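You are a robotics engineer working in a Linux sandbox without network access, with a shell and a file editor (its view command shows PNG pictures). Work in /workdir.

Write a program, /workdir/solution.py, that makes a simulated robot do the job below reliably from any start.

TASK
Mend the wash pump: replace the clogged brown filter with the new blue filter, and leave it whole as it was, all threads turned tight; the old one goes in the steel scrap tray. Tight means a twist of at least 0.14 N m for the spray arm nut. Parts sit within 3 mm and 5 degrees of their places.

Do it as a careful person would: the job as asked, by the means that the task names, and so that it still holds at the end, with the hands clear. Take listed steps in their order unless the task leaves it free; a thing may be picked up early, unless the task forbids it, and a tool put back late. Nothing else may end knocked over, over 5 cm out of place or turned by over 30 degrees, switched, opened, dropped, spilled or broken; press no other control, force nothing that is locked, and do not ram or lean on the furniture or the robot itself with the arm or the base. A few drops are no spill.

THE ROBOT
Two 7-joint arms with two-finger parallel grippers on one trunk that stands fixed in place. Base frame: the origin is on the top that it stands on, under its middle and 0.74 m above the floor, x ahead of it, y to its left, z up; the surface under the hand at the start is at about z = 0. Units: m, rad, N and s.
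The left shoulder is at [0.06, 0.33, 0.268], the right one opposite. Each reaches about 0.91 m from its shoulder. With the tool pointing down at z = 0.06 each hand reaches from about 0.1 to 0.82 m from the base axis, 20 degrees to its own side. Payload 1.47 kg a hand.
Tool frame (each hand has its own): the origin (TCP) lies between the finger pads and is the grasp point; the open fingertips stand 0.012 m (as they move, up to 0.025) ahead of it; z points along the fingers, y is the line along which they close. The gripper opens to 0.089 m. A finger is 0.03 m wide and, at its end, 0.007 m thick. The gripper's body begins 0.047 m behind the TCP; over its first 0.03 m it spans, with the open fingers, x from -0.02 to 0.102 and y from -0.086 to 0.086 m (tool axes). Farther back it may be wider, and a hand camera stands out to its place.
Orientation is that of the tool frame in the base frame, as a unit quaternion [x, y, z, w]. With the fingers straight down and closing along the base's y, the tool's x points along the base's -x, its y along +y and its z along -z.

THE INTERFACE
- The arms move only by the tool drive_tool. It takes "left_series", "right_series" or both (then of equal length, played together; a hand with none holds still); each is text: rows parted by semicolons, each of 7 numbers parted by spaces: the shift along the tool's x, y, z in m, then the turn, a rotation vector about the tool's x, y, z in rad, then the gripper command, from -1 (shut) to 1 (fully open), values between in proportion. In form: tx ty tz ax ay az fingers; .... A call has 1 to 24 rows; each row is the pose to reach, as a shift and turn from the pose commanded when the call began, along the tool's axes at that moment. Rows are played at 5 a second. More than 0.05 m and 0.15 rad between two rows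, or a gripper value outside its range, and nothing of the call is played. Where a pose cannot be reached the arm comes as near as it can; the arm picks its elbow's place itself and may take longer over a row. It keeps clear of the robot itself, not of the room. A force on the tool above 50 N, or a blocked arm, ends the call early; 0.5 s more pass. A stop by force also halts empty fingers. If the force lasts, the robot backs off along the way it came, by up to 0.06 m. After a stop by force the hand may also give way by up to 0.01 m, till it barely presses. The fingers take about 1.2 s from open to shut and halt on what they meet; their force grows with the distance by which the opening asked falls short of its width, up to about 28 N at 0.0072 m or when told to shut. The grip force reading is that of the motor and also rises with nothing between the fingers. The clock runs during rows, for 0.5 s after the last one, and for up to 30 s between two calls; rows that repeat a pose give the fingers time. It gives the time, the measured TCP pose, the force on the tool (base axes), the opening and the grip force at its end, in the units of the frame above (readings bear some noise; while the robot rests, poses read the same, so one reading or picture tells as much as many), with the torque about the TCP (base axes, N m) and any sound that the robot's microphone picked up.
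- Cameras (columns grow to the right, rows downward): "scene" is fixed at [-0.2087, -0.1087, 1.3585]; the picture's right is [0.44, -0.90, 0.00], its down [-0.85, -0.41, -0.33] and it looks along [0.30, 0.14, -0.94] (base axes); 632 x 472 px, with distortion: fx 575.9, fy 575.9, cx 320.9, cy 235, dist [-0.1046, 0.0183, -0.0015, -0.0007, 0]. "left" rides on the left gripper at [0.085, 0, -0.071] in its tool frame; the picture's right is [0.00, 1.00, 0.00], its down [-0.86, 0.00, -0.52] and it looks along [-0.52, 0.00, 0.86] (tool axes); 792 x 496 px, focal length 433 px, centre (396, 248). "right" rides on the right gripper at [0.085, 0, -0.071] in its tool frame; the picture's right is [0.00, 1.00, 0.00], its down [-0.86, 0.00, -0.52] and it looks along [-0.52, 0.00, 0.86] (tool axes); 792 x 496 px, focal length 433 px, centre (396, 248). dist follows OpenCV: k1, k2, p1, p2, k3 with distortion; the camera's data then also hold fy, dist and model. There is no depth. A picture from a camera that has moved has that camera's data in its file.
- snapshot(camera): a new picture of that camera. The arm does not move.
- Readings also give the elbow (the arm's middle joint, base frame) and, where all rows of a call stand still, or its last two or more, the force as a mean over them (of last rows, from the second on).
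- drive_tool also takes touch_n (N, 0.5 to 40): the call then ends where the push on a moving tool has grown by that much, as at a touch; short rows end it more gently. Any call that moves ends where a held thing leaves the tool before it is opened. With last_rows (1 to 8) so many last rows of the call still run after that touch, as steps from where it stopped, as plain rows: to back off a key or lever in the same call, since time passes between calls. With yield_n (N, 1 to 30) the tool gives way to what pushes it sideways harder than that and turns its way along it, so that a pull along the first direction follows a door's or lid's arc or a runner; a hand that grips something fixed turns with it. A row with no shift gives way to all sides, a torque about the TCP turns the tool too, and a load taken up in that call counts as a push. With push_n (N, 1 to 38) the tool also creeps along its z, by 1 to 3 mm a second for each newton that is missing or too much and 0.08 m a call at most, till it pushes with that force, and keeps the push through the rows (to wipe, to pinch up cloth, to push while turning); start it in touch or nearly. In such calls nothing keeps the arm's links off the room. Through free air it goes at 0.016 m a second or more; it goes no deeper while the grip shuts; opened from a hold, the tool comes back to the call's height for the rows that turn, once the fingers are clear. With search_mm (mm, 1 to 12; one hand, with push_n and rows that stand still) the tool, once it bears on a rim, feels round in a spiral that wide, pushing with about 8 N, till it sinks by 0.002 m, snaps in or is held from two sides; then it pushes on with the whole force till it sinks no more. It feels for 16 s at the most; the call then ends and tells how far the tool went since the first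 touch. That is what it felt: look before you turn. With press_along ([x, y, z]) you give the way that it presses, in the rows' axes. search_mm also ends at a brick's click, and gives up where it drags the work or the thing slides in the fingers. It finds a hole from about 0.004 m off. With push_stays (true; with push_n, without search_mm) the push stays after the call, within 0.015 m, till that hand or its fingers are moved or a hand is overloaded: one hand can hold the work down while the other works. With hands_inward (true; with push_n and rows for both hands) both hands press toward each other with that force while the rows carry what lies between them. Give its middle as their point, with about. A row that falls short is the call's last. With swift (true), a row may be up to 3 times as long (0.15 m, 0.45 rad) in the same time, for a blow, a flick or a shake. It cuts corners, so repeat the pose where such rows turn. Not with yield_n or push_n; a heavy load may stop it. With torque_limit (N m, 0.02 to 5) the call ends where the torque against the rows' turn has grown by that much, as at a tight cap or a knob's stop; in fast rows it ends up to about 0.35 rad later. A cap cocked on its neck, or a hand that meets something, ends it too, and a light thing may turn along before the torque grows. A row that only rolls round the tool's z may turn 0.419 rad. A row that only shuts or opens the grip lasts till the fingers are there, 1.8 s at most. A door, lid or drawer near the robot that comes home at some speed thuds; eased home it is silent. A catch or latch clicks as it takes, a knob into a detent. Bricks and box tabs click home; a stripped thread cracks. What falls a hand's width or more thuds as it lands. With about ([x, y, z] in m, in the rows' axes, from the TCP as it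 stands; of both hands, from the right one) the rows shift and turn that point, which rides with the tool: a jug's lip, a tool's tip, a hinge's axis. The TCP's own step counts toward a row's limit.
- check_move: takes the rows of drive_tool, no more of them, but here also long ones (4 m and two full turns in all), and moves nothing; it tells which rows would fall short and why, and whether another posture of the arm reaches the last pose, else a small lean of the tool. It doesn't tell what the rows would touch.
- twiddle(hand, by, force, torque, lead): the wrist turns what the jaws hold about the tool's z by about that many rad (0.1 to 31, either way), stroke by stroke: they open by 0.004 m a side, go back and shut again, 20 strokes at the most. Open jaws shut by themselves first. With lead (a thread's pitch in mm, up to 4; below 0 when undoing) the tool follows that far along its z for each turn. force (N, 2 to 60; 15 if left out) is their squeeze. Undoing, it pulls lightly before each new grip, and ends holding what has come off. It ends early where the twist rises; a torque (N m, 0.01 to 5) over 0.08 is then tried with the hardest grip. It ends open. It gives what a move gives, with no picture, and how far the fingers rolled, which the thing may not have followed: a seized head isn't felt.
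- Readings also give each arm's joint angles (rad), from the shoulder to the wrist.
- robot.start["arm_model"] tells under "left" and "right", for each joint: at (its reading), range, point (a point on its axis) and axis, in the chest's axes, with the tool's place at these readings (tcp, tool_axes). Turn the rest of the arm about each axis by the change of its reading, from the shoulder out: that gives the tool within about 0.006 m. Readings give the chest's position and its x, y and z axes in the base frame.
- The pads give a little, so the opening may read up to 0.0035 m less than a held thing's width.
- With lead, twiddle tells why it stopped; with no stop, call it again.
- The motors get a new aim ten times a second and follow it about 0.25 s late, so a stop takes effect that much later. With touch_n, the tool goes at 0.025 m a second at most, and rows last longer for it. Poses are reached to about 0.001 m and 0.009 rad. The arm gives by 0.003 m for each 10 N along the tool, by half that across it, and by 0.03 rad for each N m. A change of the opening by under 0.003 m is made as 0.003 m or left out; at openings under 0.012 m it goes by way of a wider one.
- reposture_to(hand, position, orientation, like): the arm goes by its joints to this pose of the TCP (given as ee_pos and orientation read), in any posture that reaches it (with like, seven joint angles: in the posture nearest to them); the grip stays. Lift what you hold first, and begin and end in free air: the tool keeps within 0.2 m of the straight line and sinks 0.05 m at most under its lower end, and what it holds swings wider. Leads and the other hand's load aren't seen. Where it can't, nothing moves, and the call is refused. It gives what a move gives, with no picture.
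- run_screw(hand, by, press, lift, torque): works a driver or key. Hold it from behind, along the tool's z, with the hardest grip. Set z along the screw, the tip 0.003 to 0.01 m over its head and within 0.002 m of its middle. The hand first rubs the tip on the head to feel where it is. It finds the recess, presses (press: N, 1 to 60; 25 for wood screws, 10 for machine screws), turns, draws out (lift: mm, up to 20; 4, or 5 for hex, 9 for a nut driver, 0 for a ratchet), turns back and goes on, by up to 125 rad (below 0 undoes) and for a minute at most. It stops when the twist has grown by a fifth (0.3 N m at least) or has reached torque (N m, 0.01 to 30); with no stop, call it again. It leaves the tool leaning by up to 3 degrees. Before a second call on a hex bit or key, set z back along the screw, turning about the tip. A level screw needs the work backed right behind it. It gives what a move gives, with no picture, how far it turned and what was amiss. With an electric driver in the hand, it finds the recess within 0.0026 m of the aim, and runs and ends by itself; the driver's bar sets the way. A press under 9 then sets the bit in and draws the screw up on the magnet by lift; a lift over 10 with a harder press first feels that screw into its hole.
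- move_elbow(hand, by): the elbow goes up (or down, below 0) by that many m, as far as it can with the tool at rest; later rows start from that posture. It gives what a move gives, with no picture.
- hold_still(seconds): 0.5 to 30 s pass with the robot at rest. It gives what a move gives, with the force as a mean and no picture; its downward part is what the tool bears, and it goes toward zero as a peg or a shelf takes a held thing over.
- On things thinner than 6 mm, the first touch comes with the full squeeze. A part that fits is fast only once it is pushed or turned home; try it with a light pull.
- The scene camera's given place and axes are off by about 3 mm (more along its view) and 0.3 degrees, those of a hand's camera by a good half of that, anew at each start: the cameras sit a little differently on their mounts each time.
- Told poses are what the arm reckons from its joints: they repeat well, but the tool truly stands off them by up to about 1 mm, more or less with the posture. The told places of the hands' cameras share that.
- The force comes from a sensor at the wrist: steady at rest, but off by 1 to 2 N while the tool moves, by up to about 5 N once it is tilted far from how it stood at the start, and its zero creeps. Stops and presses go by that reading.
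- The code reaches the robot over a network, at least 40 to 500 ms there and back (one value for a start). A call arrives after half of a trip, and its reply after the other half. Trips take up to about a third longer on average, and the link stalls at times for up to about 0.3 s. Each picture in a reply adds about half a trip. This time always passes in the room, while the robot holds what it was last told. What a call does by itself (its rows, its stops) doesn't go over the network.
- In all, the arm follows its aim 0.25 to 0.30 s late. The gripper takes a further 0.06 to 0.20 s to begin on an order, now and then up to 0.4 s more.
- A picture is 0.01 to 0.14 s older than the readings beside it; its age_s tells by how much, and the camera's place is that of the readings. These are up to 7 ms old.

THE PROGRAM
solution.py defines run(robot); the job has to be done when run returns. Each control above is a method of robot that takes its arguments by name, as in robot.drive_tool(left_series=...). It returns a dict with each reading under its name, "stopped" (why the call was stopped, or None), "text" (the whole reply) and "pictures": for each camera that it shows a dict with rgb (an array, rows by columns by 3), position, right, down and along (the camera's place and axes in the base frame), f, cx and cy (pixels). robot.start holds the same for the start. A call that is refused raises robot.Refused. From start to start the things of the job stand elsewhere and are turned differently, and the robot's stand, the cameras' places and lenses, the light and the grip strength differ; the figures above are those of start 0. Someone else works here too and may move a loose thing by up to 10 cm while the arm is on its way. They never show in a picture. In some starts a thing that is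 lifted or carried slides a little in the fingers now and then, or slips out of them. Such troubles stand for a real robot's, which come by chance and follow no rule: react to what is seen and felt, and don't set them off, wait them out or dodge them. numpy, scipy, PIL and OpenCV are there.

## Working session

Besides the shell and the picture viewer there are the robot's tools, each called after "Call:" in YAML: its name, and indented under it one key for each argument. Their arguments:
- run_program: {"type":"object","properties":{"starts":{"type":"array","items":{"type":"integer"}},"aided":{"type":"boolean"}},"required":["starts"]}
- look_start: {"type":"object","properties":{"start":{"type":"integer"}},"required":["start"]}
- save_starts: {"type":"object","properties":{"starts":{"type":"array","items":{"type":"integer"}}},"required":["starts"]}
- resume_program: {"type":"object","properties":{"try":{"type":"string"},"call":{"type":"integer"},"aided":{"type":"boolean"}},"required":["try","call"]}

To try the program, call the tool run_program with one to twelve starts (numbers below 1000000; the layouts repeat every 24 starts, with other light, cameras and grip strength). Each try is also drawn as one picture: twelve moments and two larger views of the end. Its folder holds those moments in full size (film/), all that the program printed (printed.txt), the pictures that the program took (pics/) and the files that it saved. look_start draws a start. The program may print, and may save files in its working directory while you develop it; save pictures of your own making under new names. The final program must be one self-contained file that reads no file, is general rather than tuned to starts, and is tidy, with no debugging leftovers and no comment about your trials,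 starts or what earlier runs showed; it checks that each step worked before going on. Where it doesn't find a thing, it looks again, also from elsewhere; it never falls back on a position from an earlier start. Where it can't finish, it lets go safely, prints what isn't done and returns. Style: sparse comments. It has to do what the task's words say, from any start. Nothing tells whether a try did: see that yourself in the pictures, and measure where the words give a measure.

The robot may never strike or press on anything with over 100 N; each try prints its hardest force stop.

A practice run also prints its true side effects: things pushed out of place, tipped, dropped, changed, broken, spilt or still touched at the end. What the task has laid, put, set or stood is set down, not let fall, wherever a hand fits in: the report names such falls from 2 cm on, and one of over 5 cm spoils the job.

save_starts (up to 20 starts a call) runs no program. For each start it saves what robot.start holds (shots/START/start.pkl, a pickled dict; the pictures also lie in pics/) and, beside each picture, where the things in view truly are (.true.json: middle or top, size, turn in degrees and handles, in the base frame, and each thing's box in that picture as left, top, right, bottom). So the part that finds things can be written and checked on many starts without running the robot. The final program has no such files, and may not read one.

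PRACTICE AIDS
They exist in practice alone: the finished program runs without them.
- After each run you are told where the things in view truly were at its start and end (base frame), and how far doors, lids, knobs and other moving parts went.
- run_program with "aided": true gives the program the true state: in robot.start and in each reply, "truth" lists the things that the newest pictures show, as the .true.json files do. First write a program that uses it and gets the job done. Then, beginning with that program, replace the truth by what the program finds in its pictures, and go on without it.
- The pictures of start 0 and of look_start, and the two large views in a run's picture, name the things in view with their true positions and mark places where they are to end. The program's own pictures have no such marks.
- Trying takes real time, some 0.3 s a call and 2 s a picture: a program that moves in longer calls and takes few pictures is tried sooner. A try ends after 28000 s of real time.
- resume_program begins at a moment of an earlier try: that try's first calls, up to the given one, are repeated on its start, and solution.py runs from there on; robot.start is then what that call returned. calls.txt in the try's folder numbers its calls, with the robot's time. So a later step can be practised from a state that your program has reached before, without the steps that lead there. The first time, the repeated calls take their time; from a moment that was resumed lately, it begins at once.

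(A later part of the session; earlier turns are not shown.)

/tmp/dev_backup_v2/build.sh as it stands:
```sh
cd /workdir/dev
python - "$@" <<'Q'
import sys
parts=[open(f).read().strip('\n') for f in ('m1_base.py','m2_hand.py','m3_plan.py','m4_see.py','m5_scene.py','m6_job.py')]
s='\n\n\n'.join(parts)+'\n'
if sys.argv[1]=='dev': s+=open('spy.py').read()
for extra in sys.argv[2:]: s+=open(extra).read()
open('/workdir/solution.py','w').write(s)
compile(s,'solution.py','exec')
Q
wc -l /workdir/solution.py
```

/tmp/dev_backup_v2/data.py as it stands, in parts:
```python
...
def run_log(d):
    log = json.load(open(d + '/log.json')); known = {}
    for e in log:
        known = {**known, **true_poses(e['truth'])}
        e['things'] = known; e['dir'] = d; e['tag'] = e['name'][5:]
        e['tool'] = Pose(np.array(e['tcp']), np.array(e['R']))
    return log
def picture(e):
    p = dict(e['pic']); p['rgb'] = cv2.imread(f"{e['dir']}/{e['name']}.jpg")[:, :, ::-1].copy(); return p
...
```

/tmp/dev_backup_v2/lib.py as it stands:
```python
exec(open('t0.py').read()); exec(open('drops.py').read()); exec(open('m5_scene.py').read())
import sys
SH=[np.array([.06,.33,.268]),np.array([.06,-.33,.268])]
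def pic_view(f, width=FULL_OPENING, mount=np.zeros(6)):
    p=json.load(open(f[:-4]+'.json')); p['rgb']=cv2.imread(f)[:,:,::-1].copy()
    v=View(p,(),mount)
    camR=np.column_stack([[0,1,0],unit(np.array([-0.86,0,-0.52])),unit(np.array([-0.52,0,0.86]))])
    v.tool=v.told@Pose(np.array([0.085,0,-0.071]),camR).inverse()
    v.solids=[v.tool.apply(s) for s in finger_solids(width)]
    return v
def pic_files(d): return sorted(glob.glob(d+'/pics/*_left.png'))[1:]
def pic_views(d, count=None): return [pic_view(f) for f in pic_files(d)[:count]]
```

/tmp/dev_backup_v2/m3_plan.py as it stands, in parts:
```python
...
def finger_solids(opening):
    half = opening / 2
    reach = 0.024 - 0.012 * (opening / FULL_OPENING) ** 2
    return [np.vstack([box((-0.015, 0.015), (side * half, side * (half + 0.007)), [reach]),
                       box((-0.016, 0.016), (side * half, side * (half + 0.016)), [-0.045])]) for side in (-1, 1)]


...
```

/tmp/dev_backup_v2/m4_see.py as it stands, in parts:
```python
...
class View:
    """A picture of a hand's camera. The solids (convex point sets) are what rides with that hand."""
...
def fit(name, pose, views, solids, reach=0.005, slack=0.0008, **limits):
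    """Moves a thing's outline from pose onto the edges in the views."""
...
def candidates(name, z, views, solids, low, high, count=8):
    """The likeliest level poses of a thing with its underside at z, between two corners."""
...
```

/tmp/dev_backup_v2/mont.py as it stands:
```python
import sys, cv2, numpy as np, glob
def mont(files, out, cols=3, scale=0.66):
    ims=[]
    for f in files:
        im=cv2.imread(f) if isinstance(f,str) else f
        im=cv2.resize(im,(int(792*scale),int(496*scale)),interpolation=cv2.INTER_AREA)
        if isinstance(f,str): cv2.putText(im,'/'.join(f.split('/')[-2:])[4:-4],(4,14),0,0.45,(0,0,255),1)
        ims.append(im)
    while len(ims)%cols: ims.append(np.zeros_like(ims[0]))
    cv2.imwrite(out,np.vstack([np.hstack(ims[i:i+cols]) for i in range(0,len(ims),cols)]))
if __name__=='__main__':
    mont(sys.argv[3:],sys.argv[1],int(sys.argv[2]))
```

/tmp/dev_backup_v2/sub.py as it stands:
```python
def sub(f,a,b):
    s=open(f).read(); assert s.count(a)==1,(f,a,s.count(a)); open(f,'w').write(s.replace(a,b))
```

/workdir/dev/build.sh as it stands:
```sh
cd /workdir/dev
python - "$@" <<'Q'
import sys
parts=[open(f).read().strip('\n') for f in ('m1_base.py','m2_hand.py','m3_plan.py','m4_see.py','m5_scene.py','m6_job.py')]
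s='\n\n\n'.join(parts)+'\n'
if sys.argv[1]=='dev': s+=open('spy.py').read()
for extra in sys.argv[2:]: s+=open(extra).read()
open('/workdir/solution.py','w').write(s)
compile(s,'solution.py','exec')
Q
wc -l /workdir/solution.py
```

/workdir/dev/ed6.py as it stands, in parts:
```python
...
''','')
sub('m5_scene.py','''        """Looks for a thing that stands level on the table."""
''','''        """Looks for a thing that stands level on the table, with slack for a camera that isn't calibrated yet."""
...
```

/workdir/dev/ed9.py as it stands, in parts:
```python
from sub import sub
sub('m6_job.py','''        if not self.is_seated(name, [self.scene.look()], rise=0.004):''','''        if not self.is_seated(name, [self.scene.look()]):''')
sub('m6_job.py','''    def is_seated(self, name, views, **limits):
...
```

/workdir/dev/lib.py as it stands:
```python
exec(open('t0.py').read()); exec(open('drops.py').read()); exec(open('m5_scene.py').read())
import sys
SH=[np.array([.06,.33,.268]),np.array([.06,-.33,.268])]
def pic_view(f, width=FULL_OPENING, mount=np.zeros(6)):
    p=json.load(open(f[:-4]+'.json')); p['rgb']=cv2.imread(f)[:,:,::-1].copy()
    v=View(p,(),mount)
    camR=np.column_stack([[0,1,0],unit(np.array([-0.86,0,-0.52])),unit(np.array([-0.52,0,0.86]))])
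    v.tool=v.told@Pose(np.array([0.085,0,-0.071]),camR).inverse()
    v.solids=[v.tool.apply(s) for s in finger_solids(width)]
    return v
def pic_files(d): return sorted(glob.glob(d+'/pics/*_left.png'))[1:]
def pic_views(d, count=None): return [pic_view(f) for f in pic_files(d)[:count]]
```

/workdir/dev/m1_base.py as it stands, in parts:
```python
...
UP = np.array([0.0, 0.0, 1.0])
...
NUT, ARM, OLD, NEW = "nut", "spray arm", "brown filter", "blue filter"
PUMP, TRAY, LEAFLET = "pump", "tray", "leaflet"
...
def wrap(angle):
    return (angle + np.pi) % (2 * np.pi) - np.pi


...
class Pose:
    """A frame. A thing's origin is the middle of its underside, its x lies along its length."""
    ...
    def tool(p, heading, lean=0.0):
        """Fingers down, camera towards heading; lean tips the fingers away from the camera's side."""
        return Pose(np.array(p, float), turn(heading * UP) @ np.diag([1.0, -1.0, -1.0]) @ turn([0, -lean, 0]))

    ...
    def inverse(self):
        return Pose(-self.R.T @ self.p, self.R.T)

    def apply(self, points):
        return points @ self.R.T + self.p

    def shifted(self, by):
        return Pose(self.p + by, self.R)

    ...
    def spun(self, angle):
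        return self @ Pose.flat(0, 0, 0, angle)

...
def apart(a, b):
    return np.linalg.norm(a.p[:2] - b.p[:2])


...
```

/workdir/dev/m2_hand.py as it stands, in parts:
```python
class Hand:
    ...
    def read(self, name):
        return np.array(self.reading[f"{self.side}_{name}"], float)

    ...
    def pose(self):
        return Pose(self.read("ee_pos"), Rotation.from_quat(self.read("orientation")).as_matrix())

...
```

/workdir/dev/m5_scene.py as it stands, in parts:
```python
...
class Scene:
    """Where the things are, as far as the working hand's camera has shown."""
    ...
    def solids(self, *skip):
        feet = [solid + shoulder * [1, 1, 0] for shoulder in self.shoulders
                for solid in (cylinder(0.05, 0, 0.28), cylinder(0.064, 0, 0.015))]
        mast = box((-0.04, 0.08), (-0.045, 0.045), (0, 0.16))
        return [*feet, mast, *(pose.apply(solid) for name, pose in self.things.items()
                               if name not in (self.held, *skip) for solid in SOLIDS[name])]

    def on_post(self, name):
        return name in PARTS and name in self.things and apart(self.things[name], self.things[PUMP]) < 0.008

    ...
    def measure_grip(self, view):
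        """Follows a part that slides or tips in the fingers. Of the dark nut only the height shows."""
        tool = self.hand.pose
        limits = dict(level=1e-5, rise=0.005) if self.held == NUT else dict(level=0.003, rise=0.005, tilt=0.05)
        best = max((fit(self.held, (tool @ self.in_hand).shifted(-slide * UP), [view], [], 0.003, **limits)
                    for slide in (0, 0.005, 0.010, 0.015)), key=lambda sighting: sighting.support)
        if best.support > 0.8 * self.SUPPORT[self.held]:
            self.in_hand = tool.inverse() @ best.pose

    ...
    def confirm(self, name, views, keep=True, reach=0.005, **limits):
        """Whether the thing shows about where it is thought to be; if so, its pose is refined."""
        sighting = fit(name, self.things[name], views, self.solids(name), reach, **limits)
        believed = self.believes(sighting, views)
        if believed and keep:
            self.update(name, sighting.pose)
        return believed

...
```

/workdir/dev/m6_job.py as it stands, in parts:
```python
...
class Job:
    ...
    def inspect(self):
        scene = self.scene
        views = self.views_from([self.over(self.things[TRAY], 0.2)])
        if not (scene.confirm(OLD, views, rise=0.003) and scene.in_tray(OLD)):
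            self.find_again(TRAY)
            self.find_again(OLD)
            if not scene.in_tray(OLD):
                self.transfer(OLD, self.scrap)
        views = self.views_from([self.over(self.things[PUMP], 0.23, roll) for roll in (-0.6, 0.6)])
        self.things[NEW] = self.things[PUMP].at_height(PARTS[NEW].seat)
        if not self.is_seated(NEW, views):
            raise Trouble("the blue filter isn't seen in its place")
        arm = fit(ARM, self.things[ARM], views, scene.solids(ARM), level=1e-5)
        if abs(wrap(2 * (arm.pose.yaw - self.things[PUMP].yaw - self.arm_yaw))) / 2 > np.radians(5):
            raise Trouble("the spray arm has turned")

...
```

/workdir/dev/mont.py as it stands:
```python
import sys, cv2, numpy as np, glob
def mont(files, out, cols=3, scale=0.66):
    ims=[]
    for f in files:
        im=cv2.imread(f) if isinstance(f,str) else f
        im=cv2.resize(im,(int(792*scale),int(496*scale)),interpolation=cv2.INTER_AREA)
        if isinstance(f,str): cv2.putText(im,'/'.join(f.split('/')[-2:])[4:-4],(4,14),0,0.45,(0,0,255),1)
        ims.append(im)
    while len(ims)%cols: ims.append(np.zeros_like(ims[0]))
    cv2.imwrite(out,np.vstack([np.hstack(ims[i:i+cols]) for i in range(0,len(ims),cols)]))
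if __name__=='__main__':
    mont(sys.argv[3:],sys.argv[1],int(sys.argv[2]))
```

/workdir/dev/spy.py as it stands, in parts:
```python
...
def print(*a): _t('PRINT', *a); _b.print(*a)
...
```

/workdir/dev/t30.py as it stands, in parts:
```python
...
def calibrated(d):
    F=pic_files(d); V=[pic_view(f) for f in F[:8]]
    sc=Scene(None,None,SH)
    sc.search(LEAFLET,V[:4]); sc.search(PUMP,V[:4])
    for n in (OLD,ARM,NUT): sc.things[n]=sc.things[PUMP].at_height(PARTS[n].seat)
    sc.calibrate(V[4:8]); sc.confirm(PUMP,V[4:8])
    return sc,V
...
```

View /tmp/me.png

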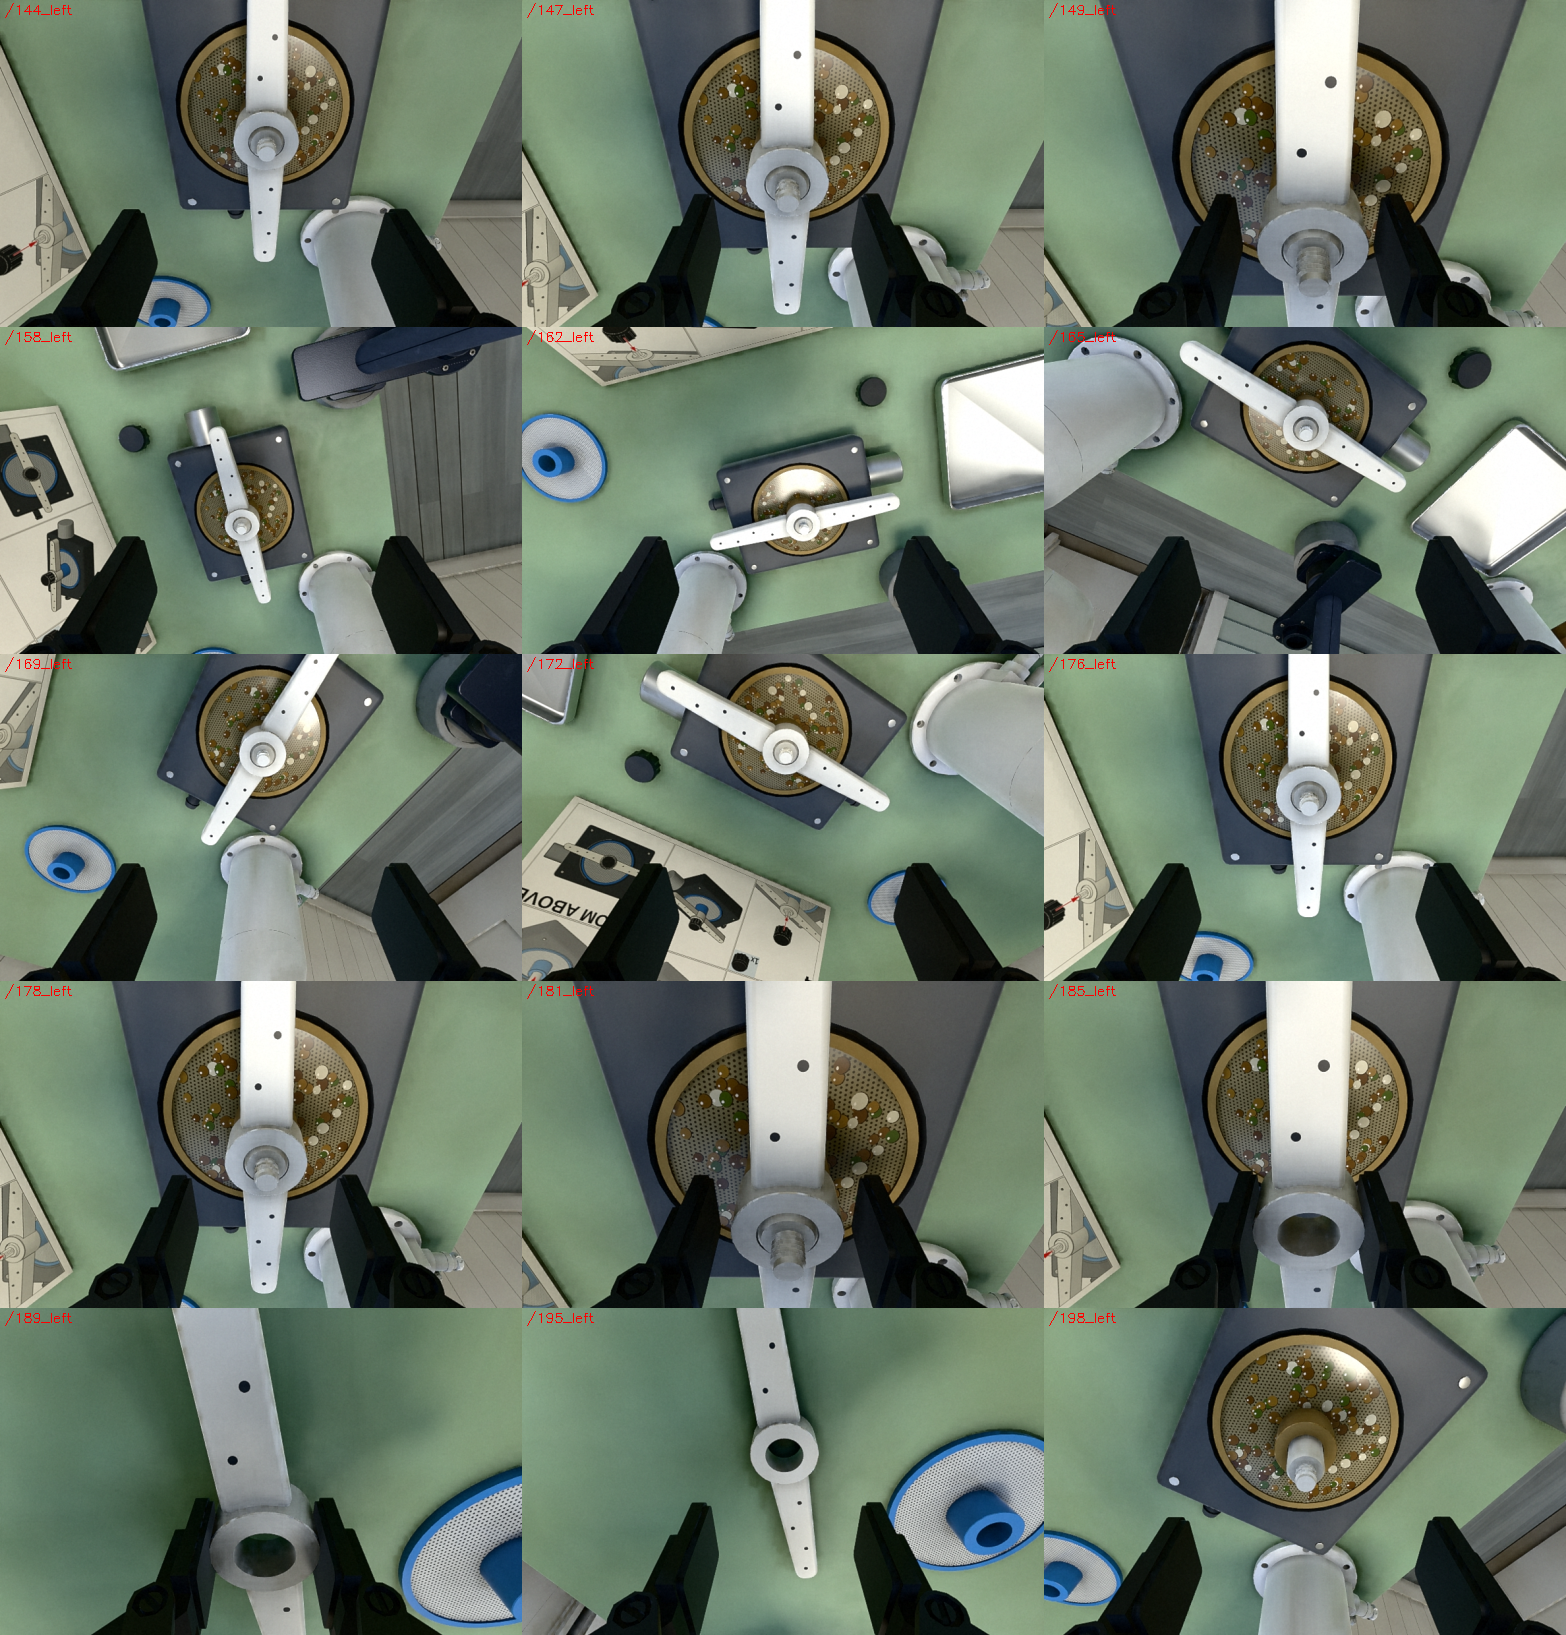

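```bash
cd /workdir/dev; cat >> m4_see.py <<'E'


def refit(name, pose, views, solids, reach=0.005, **limits):
    """Fits a thing about where it was. The spray arm's hub fits at any heading, so its blades are sought all round."""
    sighting = fit(name, pose, views, solids, reach, **limits)
    if name != ARM:
        return sighting
    hub = sighting.pose.p
    heading = candidates(name, hub[2], views, solids, hub[:2], hub[:2] + 0.001, 1)[0].yaw
    turned = fit(name, pose.spun(wrap(2 * (heading - pose.yaw)) / 2), views, solids, reach, **limits)
    return max(sighting, turned, key=lambda sighting: sighting.merit)
E
tail -c 900 m4_see.py | head -8
python - <<'E'
from sub import sub
sub('m5_scene.py',"best = max((fit(self.held, (tool @ self.in_hand).shifted(-slide * UP), [view], [], 0.003, **limits)","best = max((refit(self.held, (tool @ self.in_hand).shifted(-slide * UP), [view], [], 0.003, **limits)")
sub('m5_scene.py',"sighting = fit(name, self.things[name], views, self.solids(name), reach, **limits)","sighting = refit(name, self.things[name], views, self.solids(name), reach, **limits)")
sub('m6_job.py',"arm = fit(ARM, self.things[ARM], views, scene.solids(ARM), level=1e-5)\n        if abs","arm = refit(ARM, self.things[ARM], views, scene.solids(ARM), level=1e-5)\n        if abs")
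E
cat data.py drops.py | head -60; ls ../runs/*/log.json | wc -l
```

```text
        best_yaw = np.where(score > best, yaw, best_yaw)
        best = np.maximum(best, score)
    peaks = np.argwhere(best >= cv2.dilate(best, np.ones((7, 7), np.uint8)))
    peaks = peaks[np.argsort(-best[tuple(peaks.T)])[:count]]
    return [Pose.flat(xs[i + half], ys[j + half], z, best_yaw[i, j]) for i, j in peaks]


def refit(name, pose, views, solids, reach=0.005, **limits):
import json, glob, cv2, numpy as np
exec(open('/workdir/dev/m1_base.py').read())
NAMES = {'spray arm nut': NUT, 'white spray arm': ARM, 'clogged brown filter': OLD, 'blue filter': NEW,
         'wash pump': PUMP, 'steel scrap tray': TRAY, 'leaflet': LEAFLET}
def true_poses(truth):
    out = {}
    for t in truth:
        n = NAMES.get(t['name'])
        if not n: continue
        p = Pose.flat(t['centre'][0], t['centre'][1], t['foot_top_z'][0], np.radians(t['yaw']))
        if n == PUMP: p = p @ Pose.flat(-0.009, 0, 0)
        out[n] = p
    return out
def run_log(d):
    log = json.load(open(d + '/log.json')); known = {}
    for e in log:
        known = {**known, **true_poses(e['truth'])}
        e['things'] = known; e['dir'] = d; e['tag'] = e['name'][5:]
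        e['tool'] = Pose(np.array(e['tcp']), np.array(e['R']))
    return log
def picture(e):
    p = dict(e['pic']); p['rgb'] = cv2.imread(f"{e['dir']}/{e['name']}.jpg")[:, :, ::-1].copy(); return p
RUNS = sorted(glob.glob('/workdir/runs/012_start*')) + sorted(glob.glob('/workdir/runs/011_start*'))
import glob,json
def drops(pattern='016_start*'):
    out=[]
    for d in sorted(glob.glob('/workdir/runs/'+pattern)):
        L=run_log(d)
        for l in open(d+'/trace.txt'):
            if 'DROPPED' in l:
                w=l.split('DROPPED ')[1].strip().rsplit(' ',1); i=int(w[1])
                es=[e for e in L[i:i+5] if e['tag']=='views_from']
                if len(es)>=2: out.append((d,w[0],es))
    return out
130
```

```bash
cd /workdir/dev; cat > t33.py <<'E'
exec(open('lib.py').read())
import multiprocessing as mp, collections
cv2.setNumThreads(1)
def job(d):
    out=[]
    try: L=run_log(d)
    except Exception as ex: return out
    for i,e in enumerate(L):
        if 'believed' not in e or 'mount' not in e: continue
        sc=Scene(None,None,SH); sc.things={n:Pose(np.array(p),np.array(R)) for n,(p,R) in e['believed'].items()}
        if ARM not in sc.things or PUMP not in sc.things: continue
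        tag=e['tag']
        v=View(picture(e),[e['tool'].apply(s) for s in finger_solids(e['width'])],np.array(e['mount']))
        if e['held']==ARM:
            pose=e['tool']@Pose.tool([0,0,0.026],0).inverse(); lim=dict(level=0.003,rise=0.005,tilt=0.05); reach=0.003; solids=[]; kind='held'
        elif e['held'] is None and apart(sc.things[ARM],e['tool'])<0.02 and ('still_there' in tag or 'park' in tag or 'seat' in tag or 'inspect' in tag):
            if NUT in sc.things and sc.on_post(NUT) and 'inspect' not in tag: continue
            pose=sc.things[ARM]; lim={}; reach=0.005; solids=sc.solids(ARM); kind=tag.split('-')[0 if 'inspect' in tag else -1]
            if 'inspect' in tag: lim=dict(level=1e-5)
        else: continue
        ref=fit(ARM,pose,[v],solids,reach,**lim)
        if ref.support<0.45: continue
        for spin in (0,0.2,-0.6):
            s=refit(ARM,pose.spun(spin),[v],solids,reach,**lim)
            out.append((d[-14:],e['name'],kind,spin,np.degrees(wrap(2*(s.pose.yaw-ref.pose.yaw))/2),np.linalg.norm(s.pose.p-ref.pose.p)*1000,ref.support,s.support))
    return out
ds=[f[:-9] for f in sorted(glob.glob('/workdir/runs/0[23]*/log.json'))]
print(len(ds))
with mp.Pool(mp.cpu_count()) as p: R=sum(p.map(job,ds[-60:]),[])
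c=collections.Counter(); 
for r in R:
    bad=abs(r[4])>1 or r[5]>1.5
    c[r[2],r[3],bad]+=1
    if bad: print('%s %s %s %.1f dyaw %.1f d %.1f sup %.2f -> %.2f'%r)
for k in sorted(c): print(k,c[k])
E
nproc; time python t33.py | tail -90
```

```text
2
73
ns/025_start63 d096_fetch-take held 0.2 dyaw 10.4 d 10.9 sup 0.47 -> 0.25
ns/025_start63 d096_fetch-take held -0.6 dyaw 84.3 d 4.5 sup 0.47 -> 0.16
ns/025_start63 d097_fetch-lay_down held 0.2 dyaw -0.0 d 5.4 sup 0.48 -> 0.49
ns/025_start63 d097_fetch-lay_down held -0.6 dyaw 0.0 d 5.2 sup 0.48 -> 0.49
ns/026_start72 d063_park-lay_down held 0.0 dyaw -3.3 d 6.3 sup 0.46 -> 0.48
ns/026_start72 d063_park-lay_down held 0.2 dyaw -6.2 d 6.3 sup 0.46 -> 0.52
ns/026_start72 d063_park-lay_down held -0.6 dyaw -6.2 d 6.3 sup 0.46 -> 0.52
ns/026_start72 d064_park park 0.0 dyaw -16.9 d 0.0 sup 0.54 -> 0.93
ns/026_start72 d064_park park 0.2 dyaw -16.9 d 0.0 sup 0.54 -> 0.93
ns/026_start72 d064_park park -0.6 dyaw -16.9 d 0.0 sup 0.54 -> 0.93
ns/026_start73 d106_fetch-lay_down held 0.2 dyaw 3.1 d 18.6 sup 0.45 -> 0.37
ns/026_start73 d106_fetch-lay_down held -0.6 dyaw 3.1 d 18.6 sup 0.45 -> 0.37
ns/026_start74 d035_fetch-take held 0.2 dyaw 2.8 d 2.1 sup 0.46 -> 0.29
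ns/026_start74 d035_fetch-take held -0.6 dyaw -32.7 d 1.5 sup 0.46 -> 0.31
ns/026_start74 d036_fetch-lay_down held 0.2 dyaw 2.1 d 0.9 sup 0.51 -> 0.31
ns/026_start74 d036_fetch-lay_down held -0.6 dyaw 2.1 d 0.9 sup 0.51 -> 0.31
ns/026_start74 d112_fetch-take-approach-still_there still_there 0.0 dyaw -0.5 d 58.1 sup 0.63 -> 0.61
ns/026_start74 d112_fetch-take-approach-still_there still_there 0.2 dyaw 14.5 d 20.6 sup 0.63 -> 0.19
ns/026_start74 d112_fetch-take-approach-still_there still_there -0.6 dyaw 14.5 d 20.6 sup 0.63 -> 0.19
ns/026_start74 d121_fetch-take-approach-still_there still_there 0.0 dyaw -0.5 d 59.0 sup 0.63 -> 0.61
ns/026_start74 d121_fetch-take-approach-still_there still_there 0.2 dyaw 5.6 d 36.8 sup 0.63 -> 0.35
ns/026_start74 d121_fetch-take-approach-still_there still_there -0.6 dyaw -19.5 d 54.7 sup 0.63 -> 0.17
ns/026_start74 d122_fetch-take-approach-still_there still_there 0.2 dyaw -1.6 d 57.9 sup 0.62 -> 0.55
ns/026_start74 d122_fetch-take-approach-still_there still_there -0.6 dyaw 0.0 d 76.3 sup 0.62 -> 0.35
s/030_start116 d051_fetch-take held 0.2 dyaw -5.7 d 3.9 sup 0.58 -> 0.53
s/030_start116 d070_fetch-lay_down held 0.2 dyaw 59.0 d 9.0 sup 0.47 -> 0.23
s/030_start124 d044_fetch-take held 0.2 dyaw -2.6 d 5.4 sup 0.45 -> 0.39
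s/030_start124 d044_fetch-take held -0.6 dyaw 4.7 d 10.4 sup 0.45 -> 0.24
s/033_start128 d045_seat-thread_on-bring_over held 0.2 dyaw -0.6 d 3.7 sup 0.76 -> 0.75
('held', -0.6, np.False_) 228
('held', -0.6, np.True_) 7
('held', 0, np.False_) 234
('held', 0, np.True_) 1
('held', 0.2, np.False_) 225
('held', 0.2, np.True_) 10
('inspect', -0.6, np.False_) 41
('inspect', 0, np.False_) 41
('inspect', 0.2, np.False_) 41
('park', -0.6, np.False_) 48
('park', -0.6, np.True_) 1
('park', 0, np.False_) 48
('park', 0, np.True_) 1
('park', 0.2, np.False_) 48
('park', 0.2, np.True_) 1
('seat', -0.6, np.False_) 36
('seat', 0, np.False_) 36
('seat', 0.2, np.False_) 36
('still_there', -0.6, np.False_) 397
('still_there', -0.6, np.True_) 3
('still_there', 0, np.False_) 398
('still_there', 0, np.True_) 2
('still_there', 0.2, np.False_) 397
('still_there', 0.2, np.True_) 3
real	2m14.301s
user	4m10.939s
sys	0m4.030s
```

```bash
cd /workdir/dev; d=../runs/026_start72; grep -n -A3 -E "d06[1-4]_" $d/trace.txt | head -30; python mont.py /tmp/me.png 2 $d/d062*.jpg $d/d063*.jpg $d/d064*.jpg ../runs/026_start74/d112*.jpg; grep -A2 -E "d11[0-3]_|d12[0-3]_" ../runs/026_start74/trace.txt
```

```text
154: 260  458.1 look d061_fetch-take-approach-still_there
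155- 260  458.1     yes spray arm sup 0.91 seen 0.82 doubt 0.11 [0.2126 0.2113 0.0521] err [-0.4  2.3  0.1] yaw -0.0 tilt 0.0/0
156: 263  462.2 look d062_fetch-take
157- 263  462.2     grip spray arm [ 3.6 -0.7 25.6] [0.2134 0.2098 0.0835] err [0.4 0.8 1.5] yaw -0.1 tilt 0.4/0
158- 263  462.2 parking spray arm [0.21 0.59 0.  ] -120
159: 266  468.6 look d063_park-lay_down
160- 266  468.6     grip spray arm [ 5.   0.4 28.2] [0.2124 0.5909 0.0232] err [ 0.4 -1.1  1.2] yaw 14.3 tilt 0.2/1
161- 268  471.9 lower spray arm 0.6 [0.1 0.3 0.5]
162: 271  474.6 look d064_park
163- 271  474.6     yes spray arm sup 0.54 seen 0.88 doubt 0.17 [0.2115 0.5904 0.    ] err [ 0.5 -0.6  0. ] yaw 15.2 tilt 0.0/0
164- 271  474.6 grasp brown filter [0.    0.    0.033] tilt 0.00 0.056
165- 274  481.1 look d065_fetch-take-approach-still_there
 466  856.9 look d110_find_again-locate-examine-views_from
 469  861.7 look d111_find_again-locate-examine-views_from
 469  861.7 suspects 12s 
          blue filter 0.99 3.0 [0.3284 0.1604 0.0223] err [ 1.4 -0.6  0.3] yaw 0.0 tilt 0.4/0
--
 472  878.7 look d112_fetch-take-approach-still_there
 472  878.7     yes blue filter sup 0.85 seen 1.00 doubt 0.11 [0.328  0.1606 0.0221] err [ 1.  -0.4  0.1] yaw 0.0 tilt 0.0/0
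 476  882.1 look d113_fetch-take-approach-still_there
 476  882.1     yes blue filter sup 0.93 seen 0.90 doubt 0.09 [0.3279 0.1607 0.0221] err [ 0.9 -0.3  0.1] yaw 0.0 tilt 0.0/0
 478  885.1 look d114_fetch-take-approach-still_there
--
 502  929.5 look d120_find_again-locate-examine-views_from
 502  929.5 suspects 13s 
          blue filter 0.98 3.0 [0.327  0.16   0.0225] err [ 1.  -1.   0.5] yaw 0.0 tilt 0.4/0
--
 505  947.0 look d121_fetch-take-approach-still_there
 505  947.0     yes blue filter sup 0.85 seen 1.00 doubt 0.11 [0.3269 0.1604 0.0224] err [ 0.9 -0.6  0.4] yaw 0.0 tilt 0.0/0
 510  951.3 look d122_fetch-take-approach-still_there
 510  951.3     yes blue filter sup 0.91 seen 0.90 doubt 0.09 [0.3265 0.1605 0.0224] err [ 0.5 -0.5  0.4] yaw 0.0 tilt 0.0/0
 515  957.3 look d123_fetch-take-approach-still_there
 515  957.3     yes blue filter sup 0.85 seen 0.84 doubt 0.08 [0.326  0.1607 0.0224] err [ 0.  -0.3  0.4] yaw 0.0 tilt 0.0/0
 518  962.0 look d124_fetch-take
```

View /tmp/me.png

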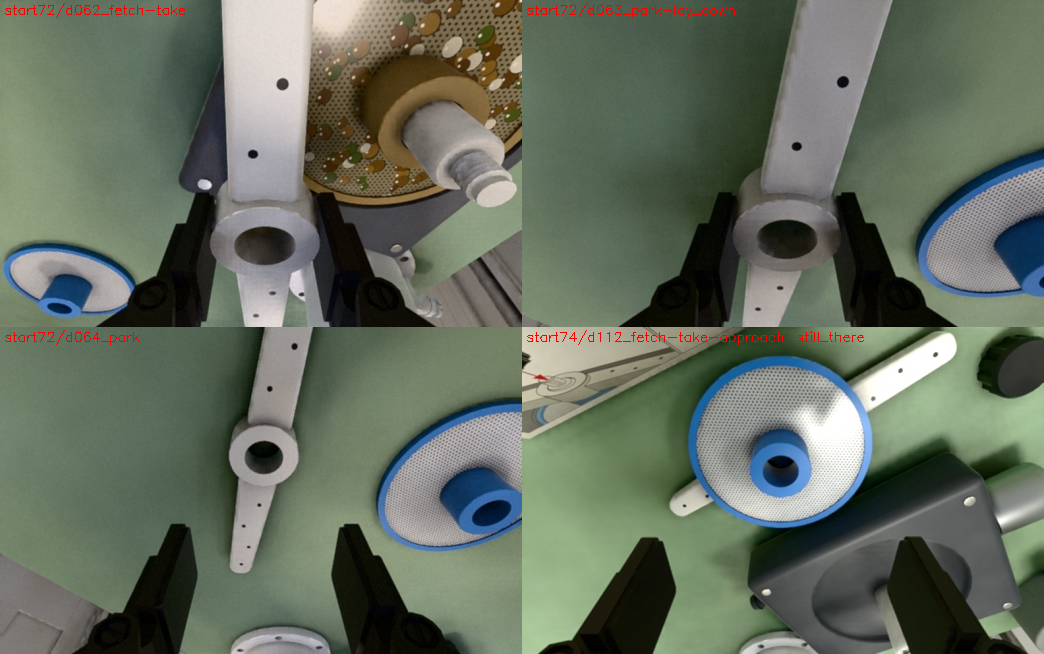

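```bash
cd /workdir/dev; cat > t34.py <<'E'
__name__='x'
exec(open('t30.py').read())
class H: pass
def show(sc,v,tool,tag):
    sc.hand=H(); sc.hand.pose=tool; t=time.time()
    lim=dict(level=0.003,rise=0.005,tilt=0.05)
    S=[refit(ARM,(tool@sc.in_hand).shifted(-s*UP),[v],[],0.003,**lim) for s in (0,.005,.01,.015)]
    print('     ',[('%.2f'%s.support,'%.1f'%np.degrees(wrap(2*(s.pose.yaw-tool.yaw))/2)) for s in S])
    sc.measure_grip(v); p=tool@sc.in_hand
    print(tag,(sc.in_hand.p*1000).round(1),'yaw %.1f tilt %.1f'%(np.degrees(wrap(2*(p.yaw-tool.yaw))/2),np.degrees(p.tilt)),'%.1fs'%((time.time()-t)/2))
for d,seqs in (('042_start5016',((185,189),(259,264,270))),('040_start330192',((241,245,250,252),(320,323)))):
    d='../runs/'+d; sc,V=calibrated(d)
    for ks in seqs:
        sc.held=ARM; sc.in_hand=Pose.tool([0,0,0.026],0).inverse()
        for k in ks:
            v=pic_view(f'{d}/pics/{k}_left.png',0.040,sc.mount); show(sc,v,v.tool,f'{d[-6:]} {k}')
L=run_log('../runs/026_start72'); sc.in_hand=Pose.tool([0,0,0.026],0).inverse()
for e in L[62:64]:
    v=View(picture(e),[e['tool'].apply(s) for s in finger_solids(e['width'])],np.array(e['mount'])); show(sc,v,e['tool'],e['name'])
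E
python t34.py
```

```text
      [('0.90', '0.2'), ('0.48', '0.1'), ('0.46', '0.2'), ('0.46', '0.2')]
rt5016 185 [-0.8  0.2 23.9] yaw 0.2 tilt 0.6 0.3s
      [('0.93', '9.0'), ('0.91', '9.0'), ('0.48', '9.3'), ('0.39', '9.2')]
rt5016 189 [ 1.   0.2 25.6] yaw 9.0 tilt 0.4 0.3s
      [('0.88', '14.4'), ('0.75', '14.7'), ('0.34', '14.9'), ('0.33', '14.9')]
rt5016 259 [ 2.7  0.5 23.3] yaw 14.4 tilt 1.5 0.3s
      [('0.85', '12.1'), ('0.55', '12.2'), ('0.55', '12.6'), ('0.31', '13.0')]
rt5016 264 [ 4.2  0.5 23.5] yaw 12.1 tilt 10.5 0.3s
      [('0.90', '12.8'), ('0.90', '12.8'), ('0.39', '13.1'), ('0.34', '12.7')]
rt5016 270 [ 4.2  0.5 23.3] yaw 12.8 tilt 0.8 0.3s
      [('0.89', '-0.1'), ('0.89', '-0.1'), ('0.49', '-0.1'), ('0.40', '1.0')]
330192 241 [ 0.7  0.4 25.3] yaw -0.1 tilt 0.4 0.3s
      [('0.88', '-6.7'), ('0.88', '-6.7'), ('0.88', '-6.7'), ('0.34', '-6.8')]
330192 245 [ 1.4  0.3 27.3] yaw -6.7 tilt 0.5 0.3s
      [('0.90', '-7.8'), ('0.92', '-7.8'), ('0.42', '-8.1'), ('0.55', '-8.2')]
330192 250 [ 0.6  0.3 27. ] yaw -7.8 tilt 4.6 0.3s
      [('0.88', '-8.1'), ('0.88', '-8.1'), ('0.51', '-8.5'), ('0.39', '-8.7')]
330192 252 [ 1.2  0.3 26.6] yaw -8.1 tilt 1.6 0.3s
      [('0.88', '0.3'), ('0.88', '0.3'), ('0.50', '0.2'), ('0.51', '0.2')]
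330192 320 [-0.2  0.4 24.9] yaw 0.3 tilt 0.3 0.3s
      [('0.87', '0.2'), ('0.87', '0.2'), ('0.47', '0.1'), ('0.47', '0.2')]
330192 323 [ 0.4  0.4 24.6] yaw 0.2 tilt 0.3 0.3s
      [('0.82', '-0.2'), ('0.81', '-0.2'), ('0.46', '-0.2'), ('0.42', '0.8')]
d062_fetch-take [ 3.6 -0.7 25.6] yaw -0.2 tilt 0.4 0.3s
      [('0.88', '-9.5'), ('0.88', '-9.5'), ('0.87', '-9.5'), ('0.36', '-11.6')]
d063_park-lay_down [ 7.   0.3 26.5] yaw -9.5 tilt 1.2 0.3s
```

```bash
cd /workdir/dev; bash build.sh final; awk 'length>120' ../solution.py; d=../runs/042_start5014/pics; ls $d | grep left.png | sed 's/_left.png//' | tr '\n' ' '; f=$(ls $d/*_left.png | sed -n '43,130p' | awk 'NR%3==0'); python mont.py /tmp/me.png 5 $f; python -c "
import cv2;i=cv2.imread('/tmp/me.png');print(i.shape);cv2.imwrite('/tmp/me.png',cv2.resize(i,None,fx=0.7,fy=0.7,interpolation=cv2.INTER_AREA))"
```

```text
1470 /workdir/solution.py
000 007 010 014 018 022 026 030 034 038 041 044 051 060 071 081 092 102 112 123 132 142 146 151 155 157 159 162 166 172 176 178 184 187 191 199 204 209 214 218 222 229 233 237 240 245 248 257 260 264 267 270 274 276 282 285 289 292 295 300 312 315 318 321 325 328 335 344 347 350 354 357 360 362 364 368 371 379 382 386 389 392 395 399 402 405 409 423 426 440 448 451 455 458 461 464 469 474 478 482 490 493 497 500 503 507 510 513 515 517 520 523 532 541 549 557 566 574 582 588 597 614 617 620 (1962, 2610, 3)
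```

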